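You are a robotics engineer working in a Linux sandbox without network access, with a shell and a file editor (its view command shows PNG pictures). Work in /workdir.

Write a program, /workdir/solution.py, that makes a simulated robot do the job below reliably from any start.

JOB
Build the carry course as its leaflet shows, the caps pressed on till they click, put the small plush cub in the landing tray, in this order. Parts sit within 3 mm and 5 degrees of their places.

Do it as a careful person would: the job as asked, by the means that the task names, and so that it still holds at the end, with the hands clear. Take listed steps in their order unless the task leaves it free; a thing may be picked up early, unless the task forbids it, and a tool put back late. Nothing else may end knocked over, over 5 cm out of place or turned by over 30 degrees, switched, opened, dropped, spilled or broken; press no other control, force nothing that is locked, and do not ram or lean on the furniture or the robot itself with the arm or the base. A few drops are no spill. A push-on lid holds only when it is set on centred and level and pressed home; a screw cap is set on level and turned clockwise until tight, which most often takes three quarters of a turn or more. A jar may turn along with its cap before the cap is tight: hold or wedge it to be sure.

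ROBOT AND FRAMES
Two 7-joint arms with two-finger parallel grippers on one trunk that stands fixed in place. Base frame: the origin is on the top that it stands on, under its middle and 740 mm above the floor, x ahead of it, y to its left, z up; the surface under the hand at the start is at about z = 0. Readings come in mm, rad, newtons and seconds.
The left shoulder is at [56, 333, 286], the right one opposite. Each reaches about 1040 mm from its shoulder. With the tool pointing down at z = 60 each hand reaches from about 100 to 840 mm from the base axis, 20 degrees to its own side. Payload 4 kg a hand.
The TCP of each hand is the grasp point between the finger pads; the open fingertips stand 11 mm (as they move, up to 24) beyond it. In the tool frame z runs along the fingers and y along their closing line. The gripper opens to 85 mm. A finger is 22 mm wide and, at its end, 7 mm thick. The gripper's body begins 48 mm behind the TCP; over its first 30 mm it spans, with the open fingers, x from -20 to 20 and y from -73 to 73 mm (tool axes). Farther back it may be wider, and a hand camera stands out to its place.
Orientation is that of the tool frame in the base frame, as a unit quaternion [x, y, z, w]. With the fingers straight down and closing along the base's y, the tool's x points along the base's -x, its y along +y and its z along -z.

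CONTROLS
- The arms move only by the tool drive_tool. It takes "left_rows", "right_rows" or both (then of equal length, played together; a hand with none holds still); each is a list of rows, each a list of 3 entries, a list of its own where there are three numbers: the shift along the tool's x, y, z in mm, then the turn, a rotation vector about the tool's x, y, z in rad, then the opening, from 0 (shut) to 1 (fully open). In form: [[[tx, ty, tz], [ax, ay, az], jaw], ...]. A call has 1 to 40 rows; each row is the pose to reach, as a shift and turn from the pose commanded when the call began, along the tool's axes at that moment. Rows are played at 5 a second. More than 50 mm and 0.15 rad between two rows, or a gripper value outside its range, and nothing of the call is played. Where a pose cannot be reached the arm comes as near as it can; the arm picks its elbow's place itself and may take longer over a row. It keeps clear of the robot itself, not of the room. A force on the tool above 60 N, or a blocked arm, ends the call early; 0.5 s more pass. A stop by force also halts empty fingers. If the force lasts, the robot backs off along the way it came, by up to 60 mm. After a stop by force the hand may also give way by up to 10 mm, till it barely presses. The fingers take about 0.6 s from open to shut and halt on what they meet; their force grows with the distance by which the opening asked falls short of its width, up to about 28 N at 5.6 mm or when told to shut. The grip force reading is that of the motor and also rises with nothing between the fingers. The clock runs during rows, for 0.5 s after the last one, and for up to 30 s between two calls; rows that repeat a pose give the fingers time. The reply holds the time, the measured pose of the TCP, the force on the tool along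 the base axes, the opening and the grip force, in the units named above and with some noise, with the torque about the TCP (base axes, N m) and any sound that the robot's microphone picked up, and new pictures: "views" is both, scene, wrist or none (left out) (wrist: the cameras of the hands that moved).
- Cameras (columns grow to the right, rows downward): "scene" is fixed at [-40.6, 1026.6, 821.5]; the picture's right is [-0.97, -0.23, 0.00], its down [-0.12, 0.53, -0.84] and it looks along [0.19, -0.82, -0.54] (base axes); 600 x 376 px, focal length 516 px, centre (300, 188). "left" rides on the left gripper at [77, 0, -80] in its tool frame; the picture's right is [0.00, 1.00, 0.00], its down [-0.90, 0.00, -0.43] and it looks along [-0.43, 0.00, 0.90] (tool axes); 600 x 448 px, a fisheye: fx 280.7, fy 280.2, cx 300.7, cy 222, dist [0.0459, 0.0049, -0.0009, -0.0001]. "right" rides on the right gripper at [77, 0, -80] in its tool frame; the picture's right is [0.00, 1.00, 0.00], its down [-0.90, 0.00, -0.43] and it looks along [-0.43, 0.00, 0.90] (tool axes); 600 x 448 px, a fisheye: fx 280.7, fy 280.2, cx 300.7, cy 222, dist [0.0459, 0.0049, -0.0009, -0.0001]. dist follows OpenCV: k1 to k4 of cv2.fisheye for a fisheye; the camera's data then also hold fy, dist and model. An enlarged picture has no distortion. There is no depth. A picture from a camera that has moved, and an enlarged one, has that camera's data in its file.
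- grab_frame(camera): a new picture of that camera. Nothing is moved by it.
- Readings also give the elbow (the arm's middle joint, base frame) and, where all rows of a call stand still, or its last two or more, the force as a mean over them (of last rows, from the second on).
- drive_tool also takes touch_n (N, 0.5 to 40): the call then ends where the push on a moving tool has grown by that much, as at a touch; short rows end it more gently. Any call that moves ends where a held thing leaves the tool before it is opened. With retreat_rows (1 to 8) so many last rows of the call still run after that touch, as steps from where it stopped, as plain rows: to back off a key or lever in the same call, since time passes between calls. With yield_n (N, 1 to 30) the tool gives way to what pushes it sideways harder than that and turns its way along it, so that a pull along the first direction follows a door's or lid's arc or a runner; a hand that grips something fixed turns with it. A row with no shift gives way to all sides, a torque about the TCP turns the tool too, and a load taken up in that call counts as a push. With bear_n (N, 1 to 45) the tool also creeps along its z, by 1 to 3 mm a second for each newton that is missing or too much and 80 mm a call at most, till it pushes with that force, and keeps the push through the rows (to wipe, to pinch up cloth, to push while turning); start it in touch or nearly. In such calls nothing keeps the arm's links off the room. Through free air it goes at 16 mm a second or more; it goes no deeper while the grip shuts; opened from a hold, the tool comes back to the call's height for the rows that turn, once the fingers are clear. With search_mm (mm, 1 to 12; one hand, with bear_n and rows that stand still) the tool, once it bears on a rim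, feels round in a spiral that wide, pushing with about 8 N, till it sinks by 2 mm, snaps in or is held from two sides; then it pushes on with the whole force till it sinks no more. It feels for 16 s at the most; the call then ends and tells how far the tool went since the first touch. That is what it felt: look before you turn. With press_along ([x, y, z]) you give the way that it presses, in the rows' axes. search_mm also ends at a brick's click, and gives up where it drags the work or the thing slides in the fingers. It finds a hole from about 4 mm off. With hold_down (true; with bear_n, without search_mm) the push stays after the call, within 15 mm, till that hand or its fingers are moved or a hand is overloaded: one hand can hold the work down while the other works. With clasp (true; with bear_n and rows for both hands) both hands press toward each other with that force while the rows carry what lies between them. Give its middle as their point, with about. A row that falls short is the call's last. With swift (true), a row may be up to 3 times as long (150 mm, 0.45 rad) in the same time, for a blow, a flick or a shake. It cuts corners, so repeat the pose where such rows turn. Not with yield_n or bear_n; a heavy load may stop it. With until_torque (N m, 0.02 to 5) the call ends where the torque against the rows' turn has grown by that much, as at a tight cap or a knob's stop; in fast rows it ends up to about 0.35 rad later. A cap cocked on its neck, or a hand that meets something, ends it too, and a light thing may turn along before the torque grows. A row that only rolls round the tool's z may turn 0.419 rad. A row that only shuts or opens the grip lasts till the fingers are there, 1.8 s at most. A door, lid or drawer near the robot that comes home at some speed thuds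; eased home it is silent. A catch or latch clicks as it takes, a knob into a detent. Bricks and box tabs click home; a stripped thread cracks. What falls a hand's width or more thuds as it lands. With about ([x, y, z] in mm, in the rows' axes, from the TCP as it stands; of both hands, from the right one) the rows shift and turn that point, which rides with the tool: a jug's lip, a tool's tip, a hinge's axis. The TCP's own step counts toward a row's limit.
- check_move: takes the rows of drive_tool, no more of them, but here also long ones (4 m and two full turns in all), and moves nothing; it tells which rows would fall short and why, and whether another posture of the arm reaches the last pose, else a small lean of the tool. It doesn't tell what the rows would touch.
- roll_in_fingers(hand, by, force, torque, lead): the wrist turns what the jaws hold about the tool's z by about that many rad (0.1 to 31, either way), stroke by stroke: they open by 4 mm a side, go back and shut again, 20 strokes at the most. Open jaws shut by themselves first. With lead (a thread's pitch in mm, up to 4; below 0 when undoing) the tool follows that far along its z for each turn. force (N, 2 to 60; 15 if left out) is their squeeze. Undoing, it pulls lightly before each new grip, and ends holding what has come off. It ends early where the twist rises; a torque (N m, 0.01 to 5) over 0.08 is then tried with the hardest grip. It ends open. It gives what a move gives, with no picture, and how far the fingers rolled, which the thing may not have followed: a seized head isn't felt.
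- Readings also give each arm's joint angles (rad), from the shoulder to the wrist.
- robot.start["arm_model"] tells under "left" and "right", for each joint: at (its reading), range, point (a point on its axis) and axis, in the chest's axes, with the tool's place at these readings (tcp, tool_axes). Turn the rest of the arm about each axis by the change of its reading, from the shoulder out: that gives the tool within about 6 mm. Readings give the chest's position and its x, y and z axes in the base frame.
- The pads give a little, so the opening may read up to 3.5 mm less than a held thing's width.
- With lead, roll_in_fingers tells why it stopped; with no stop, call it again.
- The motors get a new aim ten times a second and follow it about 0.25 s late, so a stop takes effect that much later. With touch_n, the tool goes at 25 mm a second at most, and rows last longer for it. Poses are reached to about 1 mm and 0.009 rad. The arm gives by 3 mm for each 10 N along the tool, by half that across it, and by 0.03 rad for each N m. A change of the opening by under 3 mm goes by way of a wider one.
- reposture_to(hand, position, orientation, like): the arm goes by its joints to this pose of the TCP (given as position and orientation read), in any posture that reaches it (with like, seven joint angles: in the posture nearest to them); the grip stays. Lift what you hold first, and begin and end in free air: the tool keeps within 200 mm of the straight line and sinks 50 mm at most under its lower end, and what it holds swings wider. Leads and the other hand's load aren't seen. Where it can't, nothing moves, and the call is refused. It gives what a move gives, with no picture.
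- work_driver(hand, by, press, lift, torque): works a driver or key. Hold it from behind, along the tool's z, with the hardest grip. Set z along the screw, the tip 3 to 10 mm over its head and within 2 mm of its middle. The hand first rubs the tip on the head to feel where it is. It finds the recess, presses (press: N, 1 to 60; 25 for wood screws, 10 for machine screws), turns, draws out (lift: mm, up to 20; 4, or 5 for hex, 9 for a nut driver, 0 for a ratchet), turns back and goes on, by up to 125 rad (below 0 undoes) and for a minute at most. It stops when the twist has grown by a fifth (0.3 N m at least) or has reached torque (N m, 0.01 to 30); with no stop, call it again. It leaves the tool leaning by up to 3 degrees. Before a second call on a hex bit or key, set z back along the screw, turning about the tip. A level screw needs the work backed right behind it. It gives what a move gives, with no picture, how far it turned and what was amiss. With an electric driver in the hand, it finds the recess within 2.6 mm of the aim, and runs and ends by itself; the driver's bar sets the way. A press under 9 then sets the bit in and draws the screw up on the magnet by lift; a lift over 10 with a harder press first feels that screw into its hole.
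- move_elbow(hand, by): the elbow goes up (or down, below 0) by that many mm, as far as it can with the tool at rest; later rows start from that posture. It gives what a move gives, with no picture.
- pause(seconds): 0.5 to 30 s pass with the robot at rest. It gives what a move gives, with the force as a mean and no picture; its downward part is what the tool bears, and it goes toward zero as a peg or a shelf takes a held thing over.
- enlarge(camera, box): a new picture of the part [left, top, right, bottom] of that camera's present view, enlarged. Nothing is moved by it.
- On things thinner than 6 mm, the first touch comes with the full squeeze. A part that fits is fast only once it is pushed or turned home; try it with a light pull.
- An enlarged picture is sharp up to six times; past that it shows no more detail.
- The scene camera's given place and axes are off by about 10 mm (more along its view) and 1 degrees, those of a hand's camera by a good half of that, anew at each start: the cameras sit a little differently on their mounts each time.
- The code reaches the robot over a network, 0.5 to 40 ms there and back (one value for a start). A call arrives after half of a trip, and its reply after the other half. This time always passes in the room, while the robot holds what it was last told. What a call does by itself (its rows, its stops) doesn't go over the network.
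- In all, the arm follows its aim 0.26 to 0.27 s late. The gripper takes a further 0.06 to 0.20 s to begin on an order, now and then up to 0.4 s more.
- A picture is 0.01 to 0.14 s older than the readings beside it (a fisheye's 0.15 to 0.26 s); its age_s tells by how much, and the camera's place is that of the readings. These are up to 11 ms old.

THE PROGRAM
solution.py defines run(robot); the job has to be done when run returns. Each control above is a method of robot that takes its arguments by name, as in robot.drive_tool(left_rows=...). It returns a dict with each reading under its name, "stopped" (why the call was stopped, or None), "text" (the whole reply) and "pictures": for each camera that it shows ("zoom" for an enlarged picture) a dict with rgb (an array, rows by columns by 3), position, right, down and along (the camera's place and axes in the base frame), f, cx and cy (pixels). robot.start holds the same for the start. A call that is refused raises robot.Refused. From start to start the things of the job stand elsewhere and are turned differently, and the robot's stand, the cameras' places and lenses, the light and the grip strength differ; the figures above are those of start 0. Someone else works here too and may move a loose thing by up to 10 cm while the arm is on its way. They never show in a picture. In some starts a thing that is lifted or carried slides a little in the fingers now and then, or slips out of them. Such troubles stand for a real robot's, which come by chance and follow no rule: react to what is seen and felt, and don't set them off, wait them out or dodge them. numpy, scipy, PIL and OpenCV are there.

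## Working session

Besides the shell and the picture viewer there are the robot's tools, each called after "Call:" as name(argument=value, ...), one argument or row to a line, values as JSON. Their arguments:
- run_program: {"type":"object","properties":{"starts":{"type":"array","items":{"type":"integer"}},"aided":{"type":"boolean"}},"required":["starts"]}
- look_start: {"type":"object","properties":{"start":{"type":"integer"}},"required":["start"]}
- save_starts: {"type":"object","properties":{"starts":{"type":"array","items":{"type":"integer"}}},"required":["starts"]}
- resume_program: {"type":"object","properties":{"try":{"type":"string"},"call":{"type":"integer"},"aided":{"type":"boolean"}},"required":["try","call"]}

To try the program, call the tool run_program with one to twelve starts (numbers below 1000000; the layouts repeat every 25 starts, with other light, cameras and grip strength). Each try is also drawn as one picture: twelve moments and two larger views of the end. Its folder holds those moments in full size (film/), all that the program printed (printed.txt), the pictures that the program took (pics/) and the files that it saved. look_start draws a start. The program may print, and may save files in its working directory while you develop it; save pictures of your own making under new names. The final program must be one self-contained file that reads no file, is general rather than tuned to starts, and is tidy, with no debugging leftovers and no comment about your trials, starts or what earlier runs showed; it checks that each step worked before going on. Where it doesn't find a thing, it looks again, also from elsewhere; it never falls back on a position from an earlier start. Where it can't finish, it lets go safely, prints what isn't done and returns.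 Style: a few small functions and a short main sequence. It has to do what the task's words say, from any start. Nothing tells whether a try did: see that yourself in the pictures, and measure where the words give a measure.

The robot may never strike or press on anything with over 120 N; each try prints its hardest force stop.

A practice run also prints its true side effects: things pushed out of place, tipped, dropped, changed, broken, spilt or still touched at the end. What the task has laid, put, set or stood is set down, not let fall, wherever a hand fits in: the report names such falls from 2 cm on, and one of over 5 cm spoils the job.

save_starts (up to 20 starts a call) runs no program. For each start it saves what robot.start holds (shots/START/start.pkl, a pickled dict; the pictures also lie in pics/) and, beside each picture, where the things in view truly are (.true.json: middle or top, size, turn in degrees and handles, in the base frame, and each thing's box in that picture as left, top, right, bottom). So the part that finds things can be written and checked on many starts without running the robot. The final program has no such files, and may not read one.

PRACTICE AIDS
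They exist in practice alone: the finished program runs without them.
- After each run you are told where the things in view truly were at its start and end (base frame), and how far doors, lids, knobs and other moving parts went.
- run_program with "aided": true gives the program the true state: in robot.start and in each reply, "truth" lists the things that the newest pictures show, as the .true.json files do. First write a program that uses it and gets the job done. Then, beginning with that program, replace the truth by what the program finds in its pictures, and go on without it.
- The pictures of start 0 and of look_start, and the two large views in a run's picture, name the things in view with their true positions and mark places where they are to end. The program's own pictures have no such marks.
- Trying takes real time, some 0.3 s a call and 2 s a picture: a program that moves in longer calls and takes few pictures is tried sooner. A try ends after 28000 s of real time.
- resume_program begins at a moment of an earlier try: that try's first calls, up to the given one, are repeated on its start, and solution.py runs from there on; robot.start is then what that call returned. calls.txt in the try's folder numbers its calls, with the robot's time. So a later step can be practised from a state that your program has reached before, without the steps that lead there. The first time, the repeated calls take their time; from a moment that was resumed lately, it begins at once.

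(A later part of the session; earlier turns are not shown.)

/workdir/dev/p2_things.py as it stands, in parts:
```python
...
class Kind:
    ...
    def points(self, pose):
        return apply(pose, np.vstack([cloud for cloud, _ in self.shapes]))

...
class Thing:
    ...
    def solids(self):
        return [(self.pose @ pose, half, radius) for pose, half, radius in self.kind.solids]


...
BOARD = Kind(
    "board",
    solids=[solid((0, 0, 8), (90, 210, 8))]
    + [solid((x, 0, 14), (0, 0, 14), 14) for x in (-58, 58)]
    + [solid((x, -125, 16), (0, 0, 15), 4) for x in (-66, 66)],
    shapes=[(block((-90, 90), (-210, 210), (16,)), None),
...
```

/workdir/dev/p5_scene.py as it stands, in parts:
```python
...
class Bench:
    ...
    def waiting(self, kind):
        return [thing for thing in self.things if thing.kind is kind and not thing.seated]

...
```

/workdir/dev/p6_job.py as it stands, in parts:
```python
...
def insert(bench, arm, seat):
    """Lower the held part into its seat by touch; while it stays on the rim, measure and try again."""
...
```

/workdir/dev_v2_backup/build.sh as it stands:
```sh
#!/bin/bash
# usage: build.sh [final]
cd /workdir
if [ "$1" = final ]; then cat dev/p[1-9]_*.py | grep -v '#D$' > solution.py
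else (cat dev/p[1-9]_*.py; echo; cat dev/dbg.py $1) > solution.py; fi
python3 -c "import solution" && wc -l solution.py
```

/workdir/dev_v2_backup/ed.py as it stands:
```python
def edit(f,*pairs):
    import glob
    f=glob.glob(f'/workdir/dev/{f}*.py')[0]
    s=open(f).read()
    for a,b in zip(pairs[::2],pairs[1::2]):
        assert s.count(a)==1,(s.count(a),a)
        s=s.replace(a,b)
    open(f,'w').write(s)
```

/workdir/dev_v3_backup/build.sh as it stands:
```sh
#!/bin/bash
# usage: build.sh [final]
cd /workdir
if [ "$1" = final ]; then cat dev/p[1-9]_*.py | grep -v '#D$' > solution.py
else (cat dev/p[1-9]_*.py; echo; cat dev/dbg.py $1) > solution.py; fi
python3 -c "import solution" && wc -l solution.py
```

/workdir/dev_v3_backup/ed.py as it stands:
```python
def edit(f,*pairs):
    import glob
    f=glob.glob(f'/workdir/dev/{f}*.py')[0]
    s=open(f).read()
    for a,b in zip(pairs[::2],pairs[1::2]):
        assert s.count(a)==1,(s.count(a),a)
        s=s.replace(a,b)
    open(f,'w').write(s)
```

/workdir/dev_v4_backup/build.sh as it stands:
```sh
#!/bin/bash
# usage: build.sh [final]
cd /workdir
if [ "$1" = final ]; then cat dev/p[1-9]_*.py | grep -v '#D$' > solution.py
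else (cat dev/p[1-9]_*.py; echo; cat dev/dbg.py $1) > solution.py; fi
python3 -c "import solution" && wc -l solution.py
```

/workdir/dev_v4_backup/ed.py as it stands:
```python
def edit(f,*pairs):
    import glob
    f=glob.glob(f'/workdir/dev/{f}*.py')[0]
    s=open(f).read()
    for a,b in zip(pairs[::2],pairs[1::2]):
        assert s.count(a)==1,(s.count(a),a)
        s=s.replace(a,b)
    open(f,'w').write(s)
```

```bash
cd /workdir; cat dev/p5_scene.py
```

```text
# ---------------------------------------------------------------------------- finding things

# High places to look from: side, x, y and heading.
USUAL = {"left": ("left", 400, 150, np.pi), "right": ("right", 400, -150, np.pi)}
LOOKOUTS = [*USUAL.values(), ("right", 300, -430, np.pi), ("left", 250, 130, np.pi), ("left", 330, 450, np.pi),
            ("right", 200, 60, 2.5), ("left", 60, 640, -1.9), ("left", 480, 330, np.pi), ("right", 480, -330, np.pi)]
HIGH = 350
LYING_ABOUT = (*BOOKS, BAR, CAP, TRAY, CUB)


def thorough_fit(views, kind, guesses, slack):
    """The best fit from the guesses; while it is poor, it is tried again from poses round about."""
    pose, share = best_fit(views, kind, guesses, slack)
    for _ in range(2):
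        others = [other for other in (pose @ mixup for mixup in kind.mixups) if other[2, 2] > pose[2, 2] - 1
                  and (slack is LOOSE or np.allclose(other[2], pose[2]))]
        if others and share < 0.75:
            pose, share = best_fit(views, kind, others, slack, reach=4)
    return pose, share


def locate(arm, kind, guesses, sure):
    """Just how a thing lies, from two high views and some guesses; None if it is not there."""
    points, start = np.vstack([kind.points(guess) for guess in guesses]), arm.aim
    views = [arm.look(points)]
    first, share = best_fit(views, kind, guesses, LOOSE)
    note("  first", kind.name, guesses[0], first, share)  #D
    if share < LIKELY or views[0].in_sight(kind.points(first)) < 0.7:
        return None
    arm.move(level(-80, 80 * arm.sign) @ start, 40)
    views.append(arm.look(points))
    arm.move(start, 40)
    ray = views[0].eye()[:3, 3] - first[:3, 3]
    nearer = [level(*ray / ray[2] * rise) @ first for rise in (-14, 0, 14, 28)]
    propped, share = thorough_fit(views, kind, guesses + nearer, LOOSE)
    resting, resting_share = thorough_fit(views, kind, guesses, FLAT)
    note("located", kind.name, propped, share, resting, resting_share)  #D
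    alike = abs(kind.points(propped) - kind.points(resting)).max() < 6
    if resting_share > sure and (alike or resting_share > 0.78 * share):
        return resting
    return propped if share > sure else None


class Bench:
    """The two arms, and the things that they have seen on the table."""

    def __init__(self, robot):
        self.arms = {side: Arm(robot, side) for side in ("right", "left")}
        self.things = []

    def waiting(self, kind):
        return [thing for thing in self.things if thing.kind is kind and not thing.seated]

    def all_known(self, kind):
        return sum(thing.kind is kind for thing in self.things) == kind.count

    def record(self, kind, pose):
        """Take a thing into the list, in place of the nearest one known or else the one seen longest ago."""
        known = self.waiting(kind)
        same = [thing for thing in known if apart(thing.pose, pose) < 18]
        if same or self.all_known(kind):
            self.things.remove((same + known)[0])
        self.things.append(Thing(kind, pose))
        return self.things[-1]

    def solids(self, without=None):
        return [TABLE] + ROBOT_SOLIDS + [s for thing in self.things if thing is not without for s in thing.solids()]

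    def park(self, arm):
        arm.go_high(downward(290, 480 * arm.sign, HIGH, np.pi), self.solids())

    def go_to(self, side, x, y, yaw):
        for arm in self.arms.values():
            if arm.side != side:
                self.park(arm)
        self.arms[side].go_high(downward(x, y, HIGH, yaw), self.solids())
        return self.arms[side]

    def call(self, arm):
        self.go_to(*USUAL[arm.side])

    def floor(self, pose):
        """The height of what lies under a pose: the board or the table."""
        on_board = any((abs(apply(inv(board.pose), pose[:3, 3])[:2]) < (90, 210)).all()
                       for board in self.waiting(BOARD))
        return 16 * on_board

    def screens(self, kind):
        """What hides the table and could be taken for a thing of that kind."""
        tall = [thing for thing in self.things if thing.kind is LEAFLET or thing.seated and thing.kind is not TRAY]
        return ROBOT_SOLIDS + [solid for thing in tall if kind is not LEAFLET for solid in thing.solids()]

    def spots(self, view, kind):
        """Places on the table or the board at which a view seems to show a thing of that kind."""
        return (pose for floor in (0, 16) for pose in matches(view, kind, floor, self.screens(kind))
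                if floor == (self.floor(pose) if kind.holds else 0) and apart(view.eye(), pose) < kind.sight)

    def notice(self, view, kind):
        """Bring the list of things of one kind up to date with a view."""
        missing = kind.count - sum(thing.kind is kind and thing.seated for thing in self.things)
        fits = (best_fit([view], kind, [spot], FLAT) if kind.shapes else (spot, 1) for spot in self.spots(view, kind))
        seen = [self.record(kind, pose) for pose, _ in islice((f for f in fits if f[1] > kind.sure), missing)]
        for thing in seen: note("sight", kind.name, thing.pose)  #D
        return seen

    def survey(self, lookout, kinds):
        """Look at the table from a high place, and note where the things of those kinds are."""
        arm = self.go_to(*lookout)
        view = arm.look()
        view.balance()
        for kind in kinds:
            self.notice(view, kind)
        return arm, view

    def search(self, arm, view, kind, hints):
        """Look closely at each place where a thing of that kind may be, and give the first that is there."""
        if not (kind.shapes and kind.holds):
            return next(iter(self.notice(view, kind)), None)
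        hinted = [([hint], FAIRLY_SURE) for hint in hints]
        known = [([thing.pose], FAIRLY_SURE) for thing in self.waiting(kind)[::-1]]
        spots = (([spot @ rest for rest in kind.rests], kind.sure) for spot in self.spots(view, kind))
        trusted = kind is not CAP and self.all_known(kind)
        for guesses, sure in chain(hinted, *((known, spots) if trusted else (spots, known))):
            pose = locate(arm, kind, guesses, sure)
            if pose is not None and all(apart(pose, thing.pose) > 9 for thing in self.things if thing.seated):
                return self.record(kind, pose)
        return None

    def find(self, kind, side="left", hints=()):
        """Look from one high place after another till a thing of that kind is found."""
        first = min(LOOKOUTS, key=lambda lookout: norm(hints[0][:2, 3] - lookout[1:3])) if hints else USUAL[side]
        for lookout in sorted(LOOKOUTS, key=lambda lookout: lookout is not first):
            thing = self.search(*self.survey(lookout, LYING_ABOUT if kind.holds else ()), kind, hints)
            if thing:
                return thing
        raise Trouble(f"the {kind.name} was not found")


def calibrate(bench, arm):
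    """Learn how the hand camera sits, and just where the board is, from four views of it."""
    bench.find(LEAFLET, arm.side)
    board = bench.find(BOARD, arm.side)
    bench.call(arm)
    views = [arm.look(BOARD.points(board.pose))]
    for along, height, turn in ((-110, 170, -1.5), (0, 100, 0), (70, 200, 1.5)):
        spot = board.pose @ level(y=along * arm.sign)
        arm.travel(downward(*spot[:2, 3], height, arm.azimuth(spot) + np.pi + turn * arm.sign), bench.solids())
        views.append(arm.look(apply(spot, block((-90, 90), (-90, 90), (16,)))))
    arm.board = board.pose
    for reach in (20, 8, 4):
        arm.board, share = best_fit(views, BOARD, [arm.board], FLAT + LENS, reach=reach)
    note("calibrated", arm.side, arm.board, share, (arm.camera.error * [1, 1, 1, 1e3, 1e3, 1e3, 1e3]), arm.camera.gain)  #D
    if share < 0.7:
        raise Trouble(f"the {arm.side} camera could not be calibrated on the board")
    board.pose = arm.board


# ---------------------------------------------------------------------------- choosing a grip

TILTS = np.radians([0] + [sense * tilt for tilt in (12, 24, 36, 46, 56, 70, 90) for sense in (-1, 1)])
LEANS = [(0, 0, 0)] + [lean for angle in (0.3, -0.3, 0.65, -0.65) for lean in ((angle, 0, 0), (0, angle, 0))]


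def hover(kind, pose):
    """Where the hand waits before a grip and after it."""
    return backed(pose, 85 if kind in (POST, CUB) else 60)


def lifted(pose):
    return backed(raised(pose, 28), 32)


def above_seat(kind, pose):
    return raised(pose, kind.depth + kind.sag + 26)


@cache
def grips(kind):
    """Tool poses on a part, each with its opening and with how much less well it holds."""
    found = [(grip, opening, 5) for grip in kind.slants for opening in kind.openings]
    for (x, y, yaw), tilt, (rank, tip) in product(kind.holds, TILTS, enumerate(kind.tip_heights)):
        grip = backed(downward(x, y, tip + 10 * np.cos(tilt) + 11 * abs(np.sin(tilt)), yaw, tilt), 14)
        aside = abs(y if kind is TRAY else x) * (1 if kind.alike is ROUND else 0.08)
        if room([inv(grip)], kind.balls(level()), [PALM]).min() > 2:
            found += [(grip, opening, 3 * rank + 1.5 * narrow + aside) for narrow, opening in enumerate(kind.openings)]
    return found


def awkwardness(arm, kind, pose, opening, solids):
    """How tight a pose is for the hand, the arm's reach and its wrist; infinite if it can't be."""
    waiting, tilt = hover(kind, pose), np.arccos(np.clip(-pose[2, 2], -1, 1))
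    if tilt > 0.87:
        return np.inf
    slack, roll = arm.slack([pose, waiting, raised(lifted(pose), 30)]), abs(arm.roll_at(pose))
    if slack < 0 or roll > 2.85:
        return np.inf
    poses = [pose, backed(pose, 15), backed(pose, 35), waiting, lifted(pose), raised(waiting, 70)]
    clear = room(poses, hand_balls(opening, kind.width), solids).min(0)
    if clear.min() < 0.5:
        return np.inf
    return np.maximum(20 / (clear + 1) - 0.6, 0).sum() + 40 / (slack + 10) + 2 * max(roll - 1.8, 0) + 3 * tilt


def best_end(arm, kind, seats, grip, solids):
    """Of several poses for a held thing, the one that suits the hand best, with its cost."""
    costs = [awkwardness(arm, kind, pose, kind.release, solids) + 0.3 * abs(arm.roll_at(pose))
             if pose[2, 2] < 0 else np.inf for pose in np.array(seats) @ grip]
    return min(costs), seats[np.argmin(costs)]


def plans(arm, thing, seats, solids):
    """Ways for an arm to take a thing to one of the seats: (cost, grip, opening, seat), the best first."""
    kind, found = thing.kind, []
    picks = [(cost + 6 * arm.tries_at(thing.pose @ grip) + awkwardness(arm, kind, thing.pose @ grip, opening, solids),
              grip, opening) for grip, opening, cost in grips(kind)]
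    for cost, grip, opening in sorted((pick for pick in picks if pick[0] < np.inf), key=lambda pick: pick[0])[:60]:
        extra, end = best_end(arm, kind, seats, grip, solids)
        if extra < np.inf:
            found.append((cost + extra, grip, opening, end))
    return sorted(found, key=lambda plan: plan[0])


def choose(bench, thing, seats):
    """The best arm, grip, opening and end pose for which the whole way is clear and in reach, if any.

    The seats are given in the board's frame.
    """
    kind, solids = thing.kind, bench.solids(without=thing)
    ends = np.array([seat @ level(yaw=yaw) for seat in seats for yaw in kind.alike])
    offers = {arm: plans(arm, thing, arm.board @ ends, solids) for arm in bench.arms.values()}
    note("offers", [(a.side, len(o), round(float(o[0][0]), 1) if o else None) for a, o in offers.items()])  #D
    for arm in sorted((arm for arm in offers if offers[arm]),
                      key=lambda arm: offers[arm][0][0] + 2 * (apart(arm.pose, thing.pose) > 600)):
        bench.call(arm)
        for cost, grip, opening, end in offers[arm][:30]:
            pose = thing.pose @ grip
            there = next(arm.routes(arm.aim, hover(kind, pose), arm.roll, hand_balls(opening), bench.solids()), None)
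            carry = next(arm.routes(lifted(pose), above_seat(kind, end @ grip), arm.roll_at(pose),
                                    loaded_balls(kind, grip), solids), None)
            if there and carry and arm.can_follow(there + [pose] * 2 + carry + [end @ grip]):
                note("chosen", arm.side, cost, pose, end @ grip, opening)  #D
                return arm, grip, opening, end
            note("   no", cost, pose, bool(there), bool(carry))  #D
    return None


def ease(kind, pose, walls):
    """How much room a thing has there, above all for fingers that come from above."""
    poses = sorted((pose @ grip for grip, _, _ in grips(kind)), key=lambda pose: pose[2, 2])[:120]
    for_fingers = room(poses, hand_balls(kind.openings[0]), walls).min(1).max()
    return min(for_fingers, 15) + 0.4 * min(room([pose], kind.balls(level()), walls).min(), 40)


def shoves(bench, thing):
    """Ways to push or drag a thing into the open with shut fingers: (cost, arm, first pose, last pose, dragged)."""
    kind, solids, balls = thing.kind, bench.solids(without=thing), thing.kind.balls(thing.pose)
    bottom, top = (balls[:, 2] - balls[:, 3]).min(), (balls[:, 2] + balls[:, 3]).max()
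    walls = [(pose, half, radius) for pose, half, radius in solids if pose[2, 3] + half[2] + radius > bottom + 5]
    before = ease(kind, thing.pose, walls)
    shares = (0.3, 0.5, 0.73, 1) if top - bottom < 20 else (0.3, 0.5, 0.73) if top - bottom < 70 else ()
    for yaw, stroke in product(turns(15), (15, 30, 50)):
        way = [level(*distance * level(yaw=yaw)[:3, 0]) for distance in np.linspace(0, stroke, 6)]
        free, gain = room(way, balls, walls).min(1), ease(kind, way[-1] @ thing.pose, walls) - before
        if free.min() < min(free[0], 0) - 0.5 or gain < 2:
            continue
        for arm, share, sense, lean in product(bench.arms.values(), shares, (0, np.pi), LEANS):
            line = level(*balls.mean(0)[:2], bottom + share * (top - bottom), yaw)
            along, aside, _ = apply(inv(line), balls[:, :3]).T
            behind = -6 if share == 1 else (along - balls[:, 3])[abs(aside) < 12 + balls[:, 3]].min() - 16
            first = line @ frame((behind, 0, 11 * norm(lean)), lean) @ downward(0, 0, 24, sense)
            last = level(*(stroke + 5) * line[:3, 0]) @ first
            tight = max(awkwardness(arm, kind, pose, 0, solids) for pose in (first, last))
            yield tight + 8 * share + 20 * norm(lean) - gain, arm, first, last, share == 1
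```

```bash
cd /workdir; cat dev/p6_job.py; cat dev/dbg.py; cat dev/lg.sh
```

```text
# ---------------------------------------------------------------------------- the job

IN_FINGERS = (1, 0.3, 4, 0.02, 0.04, 0.01)      # how far a guess at a held part may be off, in the tool's axes
IN_SEAT = (2, 2, 2, 0.02, 0.02, 0.02)
NUDGES = [(0, 0)] * 3 + [(radius * np.cos(a), radius * np.sin(a)) for radius in (1.1, 2) for a in turns(72)]
STEPS = ([(POST, seat) for seat in POST_SEATS] + [(BAR, BAR_SEAT)] + [(CAP, seat) for seat in CAP_SEATS]
         + [(TRAY, TRAY_SEAT), (CUB, CUB_SEAT)])


def measure(arm, kind, guesses, slack, pivot=None, sure=LIKELY):
    """A thing's pose from a close look, or None if it does not show where it is thought to be."""
    if kind is CUB:
        return next(matches(arm.look(), CUB, guesses[0][2, 3], near=guesses[0]), None)
    pose, share = best_fit([arm.look(kind.points(guesses[0]))], kind, guesses, slack, pivot, reach=8)
    note("measure", kind.name, guesses[0], "->", pose, share)  #D
    return pose if share > sure else None


def confirm(arm, thing, within):
    """Make sure that a thing still lies where it did, and note its place more exactly."""
    found = measure(arm, thing.kind, [thing.pose], FLAT)
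    if found is None or apart(found, thing.pose) > within + 6 * (thing.kind is CUB):
        raise Trouble(f"the {thing.kind.name} is no longer where it was")
    thing.pose = found


def grasp(bench, arm, thing, grip, opening):
    """Go to a thing and close the fingers on it."""
    kind = thing.kind
    arm.tried.append(thing.pose @ grip)
    arm.set_opening(opening)
    arm.travel(hover(kind, thing.pose @ grip), bench.solids())
    confirm(arm, thing, 6)
    pose = thing.pose @ grip
    arm.settle(backed(hover(kind, pose), -15))
    arm.move(arm.aim @ level(z=apart(arm.pose, pose)), 4, touch_n=4)
    if apart(arm.pose, pose) > 5:
        raise Cramped(f"the fingers met something on their way to the {kind.name}")
    if kind.shapes:
        confirm(arm, thing, 3)
    arm.set_opening(kind.shut)
    arm.held, arm.grip = kind, inv(thing.pose) @ arm.pose
    aside = (inv(grip) @ arm.grip)[1, 3]
    arm.grip = arm.grip @ level(y=-aside)
    note("gripped", arm.pose, arm.gap, arm.squeeze, aside)  #D
    bench.things.remove(thing)


def lift(arm):
    clear = raised(arm.aim, 28)
    arm.drive(between(arm.aim, clear, 6) + between(clear, lifted(arm.aim), 12))


def on_spigot(grip):
    return apply(grip, [(-11, 0, 24), (11, 0, 24)])[:, 2].min() > 104


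def regauge(arm):
    """Measure how the held part sits in the fingers; it may have slid down or swung."""
    kind, pads = arm.held, arm.pose @ level(z=14)
    swings = (0,) if kind in (CAP, CUB) else (0, -0.2, 0.2, -0.4, 0.4)
    guesses = [pads @ frame(turn=(0, swing, 0)) @ level(z=-14) @ inv(arm.grip) @ level(z=-slide)
               for swing in swings for slide in range(0, kind.sag + 16, 5)]
    if kind is POST:
        guesses = [guess for guess in guesses if on_spigot(inv(guess) @ arm.pose) == (arm.gap < 12)] or guesses
    found = measure(arm, kind, guesses, IN_FINGERS, pads)
    if found is None:
        raise Trouble(f"the {kind.name} does not show in the fingers")
    arm.grip = inv(found) @ arm.pose


def doubt(arm):
    """By how much the height of the held part may be misjudged."""
    return 12 if arm.held is POST and on_spigot(arm.grip) else 6 if arm.held is TRAY else 2.5


def insert(bench, arm, seat):
    """Lower the held part into its seat by touch; while it stays on the rim, measure and try again."""
    kind = arm.held
    for nudge in NUDGES:
        regauge(arm)
        pose = level(*nudge) @ seat @ arm.grip
        if room([pose], hand_balls(kind.width), bench.solids()).min() < -3:
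            break
        entry = raised(pose, kind.depth + doubt(arm))
        arm.move(raised(entry, max(arm.aim[2, 3] - entry[2, 3], 0)), 5, touch_n=6)
        arm.settle(entry)
        note("entry", pose, arm.pose)  #D
        entered = raised(arm.aim, -5 - doubt(arm))
        arm.drive(between(arm.aim, entered, 1.5) + between(entered, raised(entered, -kind.depth - 12), 4), touch_n=6)
        if arm.pose[2, 3] < pose[2, 3] + kind.depth - 4 and press_home(arm, pose[2, 3]):
            return
        arm.move(raised(arm.aim, 8 + max(entry[2, 3] - arm.aim[2, 3], 0)), 8)
    raise Trouble(f"the {kind.name} does not go into its place")


def press_home(arm, height):
    """Push the held part on till it clicks or the hand is down at that height; tells whether it is."""
    if "snap" not in arm.heard and (arm.held is CAP or arm.pose[2, 3] > height + 1.5):
        arm.move(raised(arm.aim, height - arm.pose[2, 3] - 10), 2, touch_n=25 if arm.held is CAP else 12)
    return "snap" in arm.heard or arm.pose[2, 3] < height + doubt(arm)


def in_place(kind, pose, seat):
    """Whether a part sits in its seat, or the cub lies within the tray's walls."""
    if kind is CUB:
        balls = CUB.balls(inv(seat) @ pose)
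        return (abs(balls[:, :2]) + balls[:, 3:] < (80, 60)).all()
    return apart(pose @ kind.solids[0][0], seat @ kind.solids[0][0]) < 4


def lay_down(bench, arm, seat):
    """Lower the soft cub till the tray bears it."""
    arm.settle(raised(seat @ arm.grip, CUB.depth + 15))
    arm.move(raised(seat @ arm.grip, -2), 5, touch_n=7)
    if apart(arm.pose, seat @ arm.grip) > 22:
        raise Trouble("the cub does not go down into the tray")


def place(bench, arm, seat):
    """Carry the held thing to its seat, put it in, let go and see that it sits there."""
    kind = arm.held
    if kind is not CUB and in_place(kind, arm.pose @ inv(arm.grip), seat):      # it has dropped in by itself
        press_home(arm, arm.pose[2, 3] - 2)
    else:
        lift(arm)
        arm.travel(above_seat(kind, seat @ arm.grip), bench.solids())
        (lay_down if kind is CUB else insert)(bench, arm, seat)
    arm.set_opening(kind.release)
    arm.move(hover(kind, arm.aim), 12)
    sure = POST.sure if kind is POST else LIKELY        # an empty socket looks a little like a post
    found = measure(arm, kind, [seat], IN_SEAT, sure=sure)
    note("seated", found)  #D
    if found is None or not in_place(kind, found, seat):
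        raise Trouble(f"the {kind.name} does not sit in its place")
    bench.things.append(Thing(kind, seat, seated=True))


def free_spots(bench, kind, near, rest):
    """Poses in the board's frame in which a thing could rest well away from all else; near and open ones first."""
    board = bench.waiting(BOARD)[0].pose
    places = chain(product((-190, -140, -80, -20, 40), range(-360, 361, 60)), product([150], range(-180, 181, 60)))
    spots = np.array([level(x, y, 0, yaw) @ rest for (x, y), yaw in product(places, ROUND)])
    clear = room(board @ spots, kind.balls(level()), bench.solids()[1:]).min(1)
    costs = norm((board @ spots - near)[:, :2, 3], axis=1) - 3 * np.minimum(clear, 80)
    return [spots[i] for i in np.argsort(costs) if clear[i] > 35]


def let_go(bench, arm, spot=None):
    """Set down what the hand still holds, on a free spot if it gets there, and draw back."""
    with suppress(Trouble):
        if arm.held:
            arm.move(raised(arm.aim, 40), 6)
            with suppress(Trouble):
                regauge(arm)
        if arm.held and spot is None:
            spots = (arm.board @ spot for spot in free_spots(bench, arm.held, arm.pose, level()))
            spot = next((s for s in spots if best_end(arm, arm.held, [s], arm.grip, bench.solids()[1:])[0] < 8), None)
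        if arm.held and spot is not None:
            arm.travel(raised(spot @ arm.grip, 35 + arm.held.sag), bench.solids())
    with suppress(Trouble):
        if arm.held:
            arm.move(raised(arm.aim, -arm.aim[2, 3]), 3, touch_n=4)
            bench.record(arm.held, arm.pose @ inv(arm.grip))
    with suppress(Trouble):
        arm.set_opening(max(arm.opening, arm.gap + (40 if arm.held is CUB else 14)))
        if arm.pose[2, 3] < HIGH - 100:
            arm.move(backed(arm.aim, 50), 12, touch_n=15)


def next_move(bench, thing, seat):
    """A plan that takes a thing to its seat or, if it has to be turned over first, onto a free spot."""
    kind, side = thing.kind, round(1 - thing.pose[2, 2])
    if side and kind.righted:
        return choose(bench, thing, free_spots(bench, kind, thing.pose, kind.righted[side - 1])[:48])
    return choose(bench, thing, [seat])


def detour(bench, thing, seat):
    """A plan that lays a thing on a free spot from which its next move can be made."""
    kind, solids, board = thing.kind, bench.solids(without=thing), bench.waiting(BOARD)[0].pose
    if any(plans(arm, thing, [thing.pose], solids) for arm in bench.arms.values()):
        rest = min(kind.rests, key=lambda rest: abs(rest[2, 2] - thing.pose[2, 2]))
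        for spot in free_spots(bench, kind, thing.pose, rest)[:80]:
            plan = next_move(bench, Thing(kind, board @ spot), seat) and choose(bench, thing, [spot])
            if plan:
                return plan
    return None


def shove(bench, thing):
    """Push or drag a thing slowly out of a corner in which the fingers cannot get round it."""
    ways = [way for way in shoves(bench, thing) if way[0] < np.inf]
    if not ways:
        bench.things.remove(thing)
        raise Trouble(f"no hand can get at the {thing.kind.name}")
    _, arm, first, last, dragged = min(ways, key=lambda way: way[0])
    note("shove", _, first, last, dragged)  #D
    bench.call(arm)
    arm.set_opening(0)
    arm.travel(backed(first, 60), bench.solids())
    if thing.kind.shapes:
        confirm(arm, thing, 6)
    arm.settle(backed(first, 25))
    arm.move(backed(arm.aim, -25 - 6 * dragged), 3, touch_n=4)
    bench.things.remove(thing)
    last, left = arm.aim @ inv(first) @ last, np.inf
    if dragged:
        arm.move(last, 3, bear_n=5)
    else:
        while arm.move(last, 2, touch_n=35) and apart(arm.pose, last) < left - 0.5:     # while it gives way
            left = apart(arm.pose, last)
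    arm.move(backed(arm.aim, 60), 10)


def install(bench, kind, seat):
    """Get one thing into its seat, beginning anew when something goes wrong."""
    hints, cramped = [], False
    for _ in range(15):
        thing = bench.find(kind, "right" if kind is TRAY else "left", hints)
        try:
            plan = None if cramped else next_move(bench, thing, seat) or detour(bench, thing, seat)
            hints, cramped = [], False
            if not plan and kind is CUB and in_place(kind, thing.pose, bench.arms["left"].board @ seat):
                return None
            if not plan:
                shove(bench, thing)
                continue
            arm, grip, opening, end = plan
            grasp(bench, arm, thing, grip, opening)
            if apart(end, arm.board @ seat) < 1:
                hints = [end, thing.pose]
                return place(bench, arm, end)
            lift(arm)
            let_go(bench, arm, end)
        except Trouble as trouble:
            print(f"{trouble}; trying again")
            cramped = isinstance(trouble, Cramped)
            for arm in bench.arms.values():
                let_go(bench, arm)
    raise Trouble(f"the {kind.name} could not be put in its place")


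def run(robot):
    robot = Spy(robot)  #D
    bench, done = Bench(robot), 0
    try:
        for arm in bench.arms.values():
            calibrate(bench, arm)
            bench.survey(USUAL[arm.side], LYING_ABOUT)
        holder = bench.find(HOLDER)
        bench.things += [Thing(POST, holder.pose @ hole) for hole in HOLDER_HOLES]
        for kind, seat in STEPS:
            install(bench, kind, seat)
            done += 1
        print("The course is built and the cub lies in the tray.")
    except (Trouble, robot.Refused) as trouble:
        print(f"Stopped: {trouble}. Not done:", ", ".join(kind.name for kind, _ in STEPS[done:]))
    for arm in bench.arms.values():
        with suppress(Trouble, robot.Refused):
            if arm.held:
                let_go(bench, arm)
            bench.park(arm)
def show(T): return f'({T[0,3]:.1f},{T[1,3]:.1f},{T[2,3]:.1f} y{np.degrees(heading(T)):.1f} t{np.degrees(np.arccos(np.clip(abs(T[2,2]),0,1))):.1f})'
CALLS=[0,0.0,0]
def note(*a):
    print(f'[{CALLS[0]} {CALLS[1]:.0f}s]',*[show(x) if isinstance(x,np.ndarray) and x.shape==(4,4) else (np.round(np.array(x,float),2).tolist() if isinstance(x,(np.ndarray,float,np.floating)) else x) for x in a],file=LOG(),flush=True)
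_LOG=[]
def LOG():
    import sys
    if not CALLS[0]: return sys.stdout
    if not _LOG: _LOG.append(open('log.txt','w'))
    return _LOG[0]
_print=print
def print(*a,**k):
    _print(*a,**k)
    if 'file' not in k and CALLS[0]: _print(f'[{CALLS[0]} {CALLS[1]:.0f}s] !!!!',*a,file=LOG(),flush=True)
class Spy:
    def __init__(s,r): s.r=r; s.start=r.start; s.Refused=r.Refused; s.old={}
    def __getattr__(s,name):
        def call(**kw):
            CALLS[0]+=1
            r=getattr(s.r,name)(**kw)
            CALLS[1]=r.get('time',CALLS[1])
            h=kw.get('hand') or ('left' if 'left_rows' in kw else 'right')
            if (name=='drive_tool' and (r['stopped'] or len(kw)>1 or r.get('heard'))):
                note('  ',name[:5],h,{k:v for k,v in kw.items() if k in('touch_n','bear_n','search_mm')},r[h+'_position'],'F',r[h+'_force'],'gap',r[h+'_finger_gap'],(r['stopped'] or '')[11:80],r.get('heard',''))
            return r
        return call

import pickle as _pk
FITS=[];_PICS={}
_fit=fit; _best=best_fit
def _log(views,kind,**k):
    if all('dist' not in v.data for v in views) and CALLS[0]:
        for v in views:
            if not hasattr(v,'_p'): v._p={**v.data,'rgb':cv2.imencode('.jpg',v.data['rgb'],[1,95,cv2.IMWRITE_JPEG_SAMPLING_FACTOR,cv2.IMWRITE_JPEG_SAMPLING_FACTOR_444])[1],'blank':getattr(v,'_b',[])}
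        FITS.append(dict(call=CALLS[0],kind=kind.name,pics=[v._p for v in views],gain=views[0].camera.gain,error=views[0].camera.error.copy(),**k))
        _pk.dump(FITS,open('fits.pkl','wb'))
def best_fit(views,kind,guesses,slack,pivot=None,reach=None):
    out=_best(views,kind,guesses,slack,pivot,reach)
    _log(views,kind,guesses=guesses,guess=guesses[0],slack=slack,pivot=pivot,reach=reach,out=out)
    return out
_blank=View.blank
def _bl(s,c): s._b=getattr(s,'_b',[])+[c]; _blank(s,c)
View.blank=_bl
#!/bin/bash
# lg.sh RUN [pattern]: the notable lines of a run's logs
for d in /workdir/runs/$1*; do echo "== $(basename $d)"; grep -E "${2:-!!!!|shove|thud|check}" $d/log.txt | cut -c1-${W:-170}; done
```

```bash
cd /workdir; cp -r dev dev_v5_backup; cat > /tmp/e1.py <<'EOF'
import sys
sys.path.insert(0,'dev')
from ed import edit
edit('p5_','''    return propped if share > sure else None
''','''    return propped if share > sure and kind.points(propped)[:, 2].min() > -5 else None
''',
'''    def all_known(self, kind):''','''    def board(self):
        return self.waiting(BOARD)[0].pose

    def all_known(self, kind):''')
edit('p6_','''    board = bench.waiting(BOARD)[0].pose
    places =''','''    board = bench.board()
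    places =''',
'''    kind, solids, board = thing.kind, bench.solids(without=thing), bench.waiting(BOARD)[0].pose
''','''    kind, solids = thing.kind, bench.solids(without=thing)
''',
'''Thing(kind, board @ spot), seat)''','''Thing(kind, bench.board() @ spot), seat)''',
'''bench.arms["left"].board @ seat''','''bench.board() @ seat''')
EOF
python3 /tmp/e1.py; dev/build.sh; ls runs | tail -5; du -sh runs; df -h . | tail -1
```

```text
1336 solution.py
029_start63
029_start64
029_start65
029_start66
029_start67
3.4G	runs
/dev/vda        252G  4.9G   77G   6% /
```

Call:
run_program(
  starts=[203,210,213,214,215,216,217,218,219,200,201,202],
)

```text
start 203: the program ran to its end; ended at 466 s after 330 calls; force stops 0; side effects: none; picture: runs/030_start203/film.png
truly, at the start (base frame, mm): hurdle post middle [300.0, 322.0, 69.0], turned -90.0 degrees; hurdle post middle [300.0, 258.0, 69.0], turned -90.0 degrees; striped crossbar middle [191.0, 366.0, 6.0], turned 132.0 degrees; landing tray middle [258.0, -345.0, 17.0], turned 22.0 degrees; post cap middle [337.0, 372.0, 11.0], turned 62.0 degrees; small plush cub middle [220.0, 122.0, 36.0]; landing tray top [258.0, -345.0, 4.0], turned 22.0 degrees; course leaflet middle [542.0, -23.0, 133.0], turned -81.0 degrees; black lab book middle [530.0, 340.0, 7.0], turned -87.0 degrees
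truly, at the end (base frame, mm): hurdle post middle [162.0, 0.0, 81.0], turned -120.0 degrees; hurdle post middle [278.0, 0.0, 81.0], turned -60.0 degrees; striped crossbar middle [220.0, 0.0, 127.0], turned 90.0 degrees; landing tray middle [220.0, -125.0, 33.0], turned 90.0 degrees; post cap middle [278.0, 0.0, 144.0], turned 2.0 degrees; post cap middle [162.0, 0.0, 144.0], turned -168.0 degrees; small plush cub middle [221.0, -122.0, 40.0]; landing tray top [220.0, -125.0, 20.0], turned -90.0 degrees; white lab book middle [530.0, -450.0, 7.0], turned -94.0 degrees; black lab book middle [530.0, 340.0, 7.0], turned -87.0 degrees
The course is built and the cub lies in the tray.

start 210: the program ran to its end; ended at 463 s after 328 calls; force stops 0; side effects: none; picture: runs/030_start210/film.png
truly, at the start (base frame, mm): hurdle post middle [400.0, 322.0, 69.0], turned -90.0 degrees; hurdle post middle [400.0, 258.0, 69.0], turned -90.0 degrees; striped crossbar middle [135.0, 209.0, 6.0], turned -167.0 degrees; landing tray middle [358.0, -404.0, 17.0], turned -98.0 degrees; post cap middle [177.0, -11.0, 11.0], turned -143.0 degrees; post cap middle [483.0, 97.0, 11.0], turned -32.0 degrees; small plush cub middle [320.0, 122.0, 36.0]; landing tray top [358.0, -404.0, 4.0], turned -98.0 degrees; course leaflet middle [639.0, -51.0, 133.0], turned -98.0 degrees; black lab book middle [630.0, 340.0, 7.0], turned -87.0 degrees
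truly, at the end (base frame, mm): hurdle post middle [262.0, 0.0, 81.0], turned -150.0 degrees; hurdle post middle [378.0, 0.0, 81.0], turned -61.0 degrees; striped crossbar middle [320.0, 0.0, 127.0], turned -90.0 degrees; landing tray middle [320.0, -125.0, 33.0], turned -90.0 degrees; post cap middle [262.0, 0.0, 144.0], turned -25.0 degrees; post cap middle [378.0, 0.0, 144.0], turned -3.0 degrees; small plush cub middle [320.0, -121.0, 40.0]; landing tray top [320.0, -125.0, 20.0], turned -90.0 degrees
The course is built and the cub lies in the tray.

start 213: the program ran to its end; ended at 1216 s after 809 calls; force stops 0; side effects: none; picture: runs/030_start213/film.png
truly, at the start (base frame, mm): hurdle post middle [400.0, 322.0, 69.0], turned -90.0 degrees; hurdle post middle [400.0, 258.0, 69.0], turned -90.0 degrees; striped crossbar middle [335.0, 357.0, 6.0], turned -175.0 degrees; landing tray middle [262.0, -352.0, 17.0], turned 15.0 degrees; post cap middle [206.0, 327.0, 11.0], turned 40.0 degrees; post cap middle [425.0, 204.0, 11.0], turned -123.0 degrees; small plush cub middle [320.0, 122.0, 36.0]; landing tray top [262.0, -352.0, 4.0], turned 15.0 degrees; course leaflet middle [579.0, -30.0, 133.0], turned -91.0 degrees; black lab book middle [630.0, 340.0, 7.0], turned -87.0 degrees
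truly, at the end (base frame, mm): hurdle post middle [262.0, 0.0, 81.0], turned -119.0 degrees; hurdle post middle [378.0, 0.0, 81.0], turned -60.0 degrees; striped crossbar middle [320.0, 0.0, 127.0], turned 90.0 degrees; landing tray middle [320.0, -125.0, 33.0], turned -90.0 degrees; post cap middle [378.0, 0.0, 144.0], turned -109.0 degrees; post cap middle [262.0, 0.0, 144.0], turned 98.0 degrees; small plush cub middle [321.0, -121.0, 40.0]; landing tray top [320.0, -125.0, 20.0], turned -90.0 degrees
the cap does not sit in its place; trying again
the cap is no longer where it was; trying again
the cap is no longer where it was; trying again
the cap is no longer where it was; trying again
the cap is no longer where it was; trying again
the cap is no longer where it was; trying again
the cap is no longer where it was; trying again
the cap is no longer where it was; trying again
the cap is no longer where it was; trying again
the cap is no longer where it was; trying again
the cap is no longer where it was; trying again
the cap is no longer where it was; trying again
The course is built and the cub lies in the tray.

start 214: the program ran to its end; ended at 494 s after 335 calls; force stops 0; side effects: none; picture: runs/030_start214/film.png
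truly, at the start (base frame, mm): hurdle post middle [400.0, 322.0, 69.0], turned -90.0 degrees; hurdle post middle [400.0, 258.0, 69.0], turned -90.0 degrees; striped crossbar middle [228.0, 282.0, 6.0], turned -102.0 degrees; landing tray middle [263.0, -372.0, 17.0], turned -163.0 degrees; post cap middle [282.0, 428.0, 11.0], turned -136.0 degrees; post cap middle [199.0, -33.0, 11.0], turned -9.0 degrees; small plush cub middle [320.0, 122.0, 36.0]; landing tray top [263.0, -372.0, 4.0], turned -163.0 degrees; course leaflet middle [619.0, -44.0, 133.0], turned -82.0 degrees; black lab book middle [630.0, 340.0, 7.0], turned -87.0 degrees
truly, at the end (base frame, mm): hurdle post middle [262.0, 0.0, 81.0], turned -120.0 degrees; hurdle post middle [378.0, 0.0, 81.0], turned -60.0 degrees; striped crossbar middle [320.0, 0.0, 127.0], turned -90.0 degrees; landing tray middle [320.0, -125.0, 33.0], turned 90.0 degrees; post cap middle [377.0, 0.0, 144.0], turned -166.0 degrees; post cap middle [262.0, 0.0, 144.0], turned 141.0 degrees; small plush cub middle [320.0, -122.0, 40.0]; landing tray top [320.0, -125.0, 20.0], turned -90.0 degrees
The course is built and the cub lies in the tray.

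start 215: the program ran to its end; ended at 504 s after 344 calls; force stops 0; side effects: none; picture: runs/030_start215/film.png
truly, at the start (base frame, mm): hurdle post middle [400.0, 322.0, 69.0], turned -90.0 degrees; hurdle post middle [400.0, 258.0, 69.0], turned -90.0 degrees; striped crossbar middle [232.0, 345.0, 6.0], turned -89.0 degrees; landing tray middle [225.0, -381.0, 17.0], turned -91.0 degrees; post cap middle [171.0, 158.0, 11.0], turned -156.0 degrees; post cap middle [194.0, 56.0, 11.0], turned -30.0 degrees; small plush cub middle [320.0, 122.0, 36.0]; landing tray top [225.0, -381.0, 4.0], turned -91.0 degrees; course leaflet middle [634.0, -50.0, 133.0], turned -109.0 degrees; black lab book middle [630.0, 340.0, 7.0], turned -87.0 degrees
truly, at the end (base frame, mm): hurdle post middle [262.0, -1.0, 81.0], turned -60.0 degrees; hurdle post middle [378.0, -1.0, 81.0], turned -60.0 degrees; striped crossbar middle [320.0, -1.0, 127.0], turned -90.0 degrees; landing tray middle [319.0, -125.0, 33.0], turned -90.0 degrees; post cap middle [262.0, -1.0, 144.0], turned -67.0 degrees; post cap middle [378.0, 0.0, 144.0], turned -59.0 degrees; small plush cub middle [321.0, -121.0, 40.0]; landing tray top [319.0, -125.0, 20.0], turned -90.0 degrees
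The course is built and the cub lies in the tray.

start 216: the program ran to its end; ended at 1199 s after 737 calls; force stops 0; side effects: none; picture: runs/030_start216/film.png
truly, at the start (base frame, mm): hurdle post middle [400.0, 322.0, 69.0], turned -90.0 degrees; hurdle post middle [400.0, 258.0, 69.0], turned -90.0 degrees; striped crossbar middle [71.0, 182.0, 6.0], turned 109.0 degrees; landing tray middle [239.0, -394.0, 17.0], turned 81.0 degrees; post cap middle [194.0, -38.0, 11.0], turned -23.0 degrees; post cap middle [231.0, 341.0, 11.0], turned 39.0 degrees; small plush cub middle [320.0, 122.0, 36.0]; landing tray top [239.0, -394.0, 4.0], turned 81.0 degrees; black lab book middle [630.0, 340.0, 7.0], turned -87.0 degrees; course leaflet middle [570.0, -58.0, 133.0], turned -103.0 degrees
truly, at the end (base frame, mm): hurdle post middle [378.0, -1.0, 81.0], turned -118.0 degrees; hurdle post middle [262.0, 0.0, 81.0], turned 14.0 degrees; striped crossbar middle [320.0, 0.0, 127.0], turned 90.0 degrees; landing tray middle [319.0, -125.0, 33.0], turned 90.0 degrees; post cap middle [262.0, 0.0, 144.0], turned 127.0 degrees; post cap middle [378.0, -1.0, 144.0], turned 39.0 degrees; small plush cub middle [320.0, -122.0, 40.0]; landing tray top [319.0, -125.0, 20.0], turned -90.0 degrees
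the post is not in the fingers; trying again
the left arm finds no clear way; trying again
the post is not in the fingers; trying again
the post is not in the fingers; trying again
the post is not in the fingers; trying again
The course is built and the cub lies in the tray.

start 217: the program ran to its end; ended at 500 s after 345 calls; force stops 0; side effects: none; picture: runs/030_start217/film.png
truly, at the start (base frame, mm): hurdle post middle [400.0, 322.0, 69.0], turned -90.0 degrees; hurdle post middle [400.0, 258.0, 69.0], turned -90.0 degrees; striped crossbar middle [190.0, 332.0, 6.0], turned 130.0 degrees; landing tray middle [229.0, -362.0, 17.0], turned -29.0 degrees; post cap middle [393.0, 429.0, 11.0], turned -41.0 degrees; post cap middle [437.0, 344.0, 11.0], turned -78.0 degrees; small plush cub middle [320.0, 122.0, 36.0]; landing tray top [229.0, -362.0, 4.0], turned -29.0 degrees; course leaflet middle [585.0, -78.0, 133.0], turned -83.0 degrees; black lab book middle [630.0, 340.0, 7.0], turned -87.0 degrees
truly, at the end (base frame, mm): hurdle post middle [262.0, 0.0, 81.0], turned -120.0 degrees; hurdle post middle [378.0, 0.0, 81.0], turned -61.0 degrees; striped crossbar middle [320.0, 0.0, 127.0], turned 90.0 degrees; landing tray middle [320.0, -125.0, 33.0], turned -90.0 degrees; post cap middle [378.0, 0.0, 144.0], turned -71.0 degrees; post cap middle [262.0, 0.0, 144.0], turned -138.0 degrees; small plush cub middle [320.0, -121.0, 40.0]; landing tray top [320.0, -125.0, 20.0], turned -90.0 degrees
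The course is built and the cub lies in the tray.

start 218: the program ran to its end; ended at 478 s after 336 calls; force stops 0; side effects: none; picture: runs/030_start218/film.png
truly, at the start (base frame, mm): hurdle post middle [400.0, 322.0, 69.0], turned -90.0 degrees; hurdle post middle [400.0, 258.0, 69.0], turned -90.0 degrees; striped crossbar middle [459.0, 119.0, 6.0], turned -13.0 degrees; landing tray middle [291.0, -368.0, 17.0], turned 138.0 degrees; post cap middle [317.0, 317.0, 11.0], turned -6.0 degrees; post cap middle [159.0, 294.0, 11.0], turned -57.0 degrees; small plush cub middle [320.0, 122.0, 36.0]; landing tray top [291.0, -368.0, 4.0], turned 138.0 degrees; black lab book middle [630.0, 340.0, 7.0], turned -87.0 degrees; course leaflet middle [625.0, -43.0, 133.0], turned -96.0 degrees
truly, at the end (base frame, mm): hurdle post middle [262.0, 0.0, 81.0], turned -150.0 degrees; hurdle post middle [378.0, 0.0, 81.0], turned -60.0 degrees; striped crossbar middle [320.0, 0.0, 127.0], turned 90.0 degrees; landing tray middle [319.0, -125.0, 33.0], turned 90.0 degrees; post cap middle [378.0, 0.0, 144.0], turned -6.0 degrees; post cap middle [262.0, 0.0, 144.0], turned 153.0 degrees; small plush cub middle [318.0, -122.0, 40.0]; landing tray top [319.0, -125.0, 20.0], turned -90.0 degrees
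The course is built and the cub lies in the tray.

start 219: the program ran to its end; ended at 483 s after 339 calls; force stops 0; side effects: none; picture: runs/030_start219/film.png
truly, at the start (base frame, mm): hurdle post middle [400.0, 322.0, 69.0], turned -90.0 degrees; hurdle post middle [400.0, 258.0, 69.0], turned -90.0 degrees; striped crossbar middle [268.0, 324.0, 6.0], turned 59.0 degrees; landing tray middle [358.0, -379.0, 17.0], turned 19.0 degrees; post cap middle [440.0, 377.0, 11.0], turned 19.0 degrees; post cap middle [96.0, 11.0, 11.0], turned -3.0 degrees; small plush cub middle [320.0, 122.0, 36.0]; landing tray top [358.0, -379.0, 4.0], turned 19.0 degrees; course leaflet middle [572.0, -55.0, 133.0], turned -89.0 degrees; black lab book middle [630.0, 340.0, 7.0], turned -87.0 degrees
truly, at the end (base frame, mm): hurdle post middle [262.0, -1.0, 81.0], turned -90.0 degrees; hurdle post middle [378.0, 0.0, 81.0], turned -60.0 degrees; striped crossbar middle [320.0, 0.0, 127.0], turned 90.0 degrees; landing tray middle [320.0, -125.0, 33.0], turned -90.0 degrees; post cap middle [378.0, 0.0, 144.0], turned -71.0 degrees; post cap middle [262.0, 0.0, 144.0], turned -33.0 degrees; small plush cub middle [320.0, -122.0, 40.0]; landing tray top [320.0, -125.0, 20.0], turned -90.0 degrees
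The course is built and the cub lies in the tray.

start 200: the program ran to its end; ended at 488 s after 335 calls; force stops 0; side effects: none; picture: runs/030_start200/film.png
truly, at the start (base frame, mm): hurdle post middle [400.0, 322.0, 69.0], turned -90.0 degrees; hurdle post middle [400.0, 258.0, 69.0], turned -90.0 degrees; striped crossbar middle [83.0, 141.0, 6.0], turned -121.0 degrees; landing tray middle [283.0, -396.0, 17.0], turned -175.0 degrees; post cap middle [297.0, 323.0, 11.0], turned -62.0 degrees; post cap middle [449.0, 68.0, 11.0], turned 142.0 degrees; small plush cub middle [320.0, 122.0, 36.0]; landing tray top [283.0, -396.0, 4.0], turned -175.0 degrees; course leaflet middle [601.0, -17.0, 133.0], turned -91.0 degrees; black lab book middle [630.0, 340.0, 7.0], turned -87.0 degrees
truly, at the end (base frame, mm): hurdle post middle [262.0, 0.0, 81.0], turned -60.0 degrees; hurdle post middle [378.0, -1.0, 81.0], turned -60.0 degrees; striped crossbar middle [320.0, 0.0, 127.0], turned 90.0 degrees; landing tray middle [319.0, -125.0, 33.0], turned 90.0 degrees; post cap middle [262.0, 0.0, 144.0], turned -62.0 degrees; post cap middle [378.0, -1.0, 144.0], turned -157.0 degrees; small plush cub middle [320.0, -120.0, 40.0]; landing tray top [319.0, -125.0, 20.0], turned -90.0 degrees
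The course is built and the cub lies in the tray.

start 201: the program ran to its end; ended at 494 s after 350 calls; force stops 0; side effects: none; picture: runs/030_start201/film.png
truly, at the start (base frame, mm): hurdle post middle [400.0, 322.0, 69.0], turned -90.0 degrees; hurdle post middle [400.0, 258.0, 69.0], turned -90.0 degrees; striped crossbar middle [274.0, 296.0, 6.0], turned 71.0 degrees; landing tray middle [302.0, -408.0, 17.0], turned -43.0 degrees; post cap middle [328.0, 365.0, 11.0], turned 172.0 degrees; post cap middle [464.0, 101.0, 11.0], turned -85.0 degrees; small plush cub middle [320.0, 122.0, 36.0]; landing tray top [302.0, -408.0, 4.0], turned -43.0 degrees; course leaflet middle [613.0, -22.0, 133.0], turned -91.0 degrees; black lab book middle [630.0, 340.0, 7.0], turned -87.0 degrees
truly, at the end (base frame, mm): hurdle post middle [262.0, 0.0, 81.0], turned -120.0 degrees; hurdle post middle [378.0, 0.0, 81.0], turned -61.0 degrees; striped crossbar middle [320.0, 0.0, 127.0], turned 90.0 degrees; landing tray middle [319.0, -125.0, 33.0], turned -90.0 degrees; post cap middle [262.0, 0.0, 144.0], turned 172.0 degrees; post cap middle [378.0, 0.0, 144.0], turned -25.0 degrees; small plush cub middle [320.0, -120.0, 40.0]; landing tray top [319.0, -125.0, 20.0], turned -90.0 degrees
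the crossbar is no longer where it was; trying again
The course is built and the cub lies in the tray.

start 202: the program ran to its end; ended at 704 s after 496 calls; force stops 0; side effects: none; picture: runs/030_start202/film.png
truly, at the start (base frame, mm): hurdle post middle [400.0, 322.0, 69.0], turned -90.0 degrees; hurdle post middle [400.0, 258.0, 69.0], turned -90.0 degrees; striped crossbar middle [67.0, 163.0, 6.0], turned 151.0 degrees; landing tray middle [356.0, -364.0, 17.0], turned -113.0 degrees; post cap middle [443.0, 108.0, 11.0], turned 143.0 degrees; post cap middle [243.0, 402.0, 11.0], turned 64.0 degrees; small plush cub middle [320.0, 122.0, 36.0]; landing tray top [356.0, -364.0, 4.0], turned -113.0 degrees; course leaflet middle [598.0, -18.0, 133.0], turned -93.0 degrees; black lab book middle [630.0, 340.0, 7.0], turned -87.0 degrees
truly, at the end (base frame, mm): hurdle post middle [262.0, 0.0, 81.0], turned -71.0 degrees; hurdle post middle [378.0, 0.0, 81.0], turned -61.0 degrees; striped crossbar middle [320.0, 0.0, 127.0], turned -90.0 degrees; landing tray middle [319.0, -125.0, 33.0], turned -90.0 degrees; post cap middle [378.0, 0.0, 144.0], turned 143.0 degrees; post cap middle [262.0, 0.0, 144.0], turned 35.0 degrees; small plush cub middle [320.0, -121.0, 40.0]; landing tray top [319.0, -125.0, 20.0], turned -90.0 degrees
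the post is not in the fingers; trying again
the crossbar is not in the fingers; trying again
the crossbar is not in the fingers; trying again
the crossbar is not in the fingers; trying again
The course is built and the cub lies in the tray.
```

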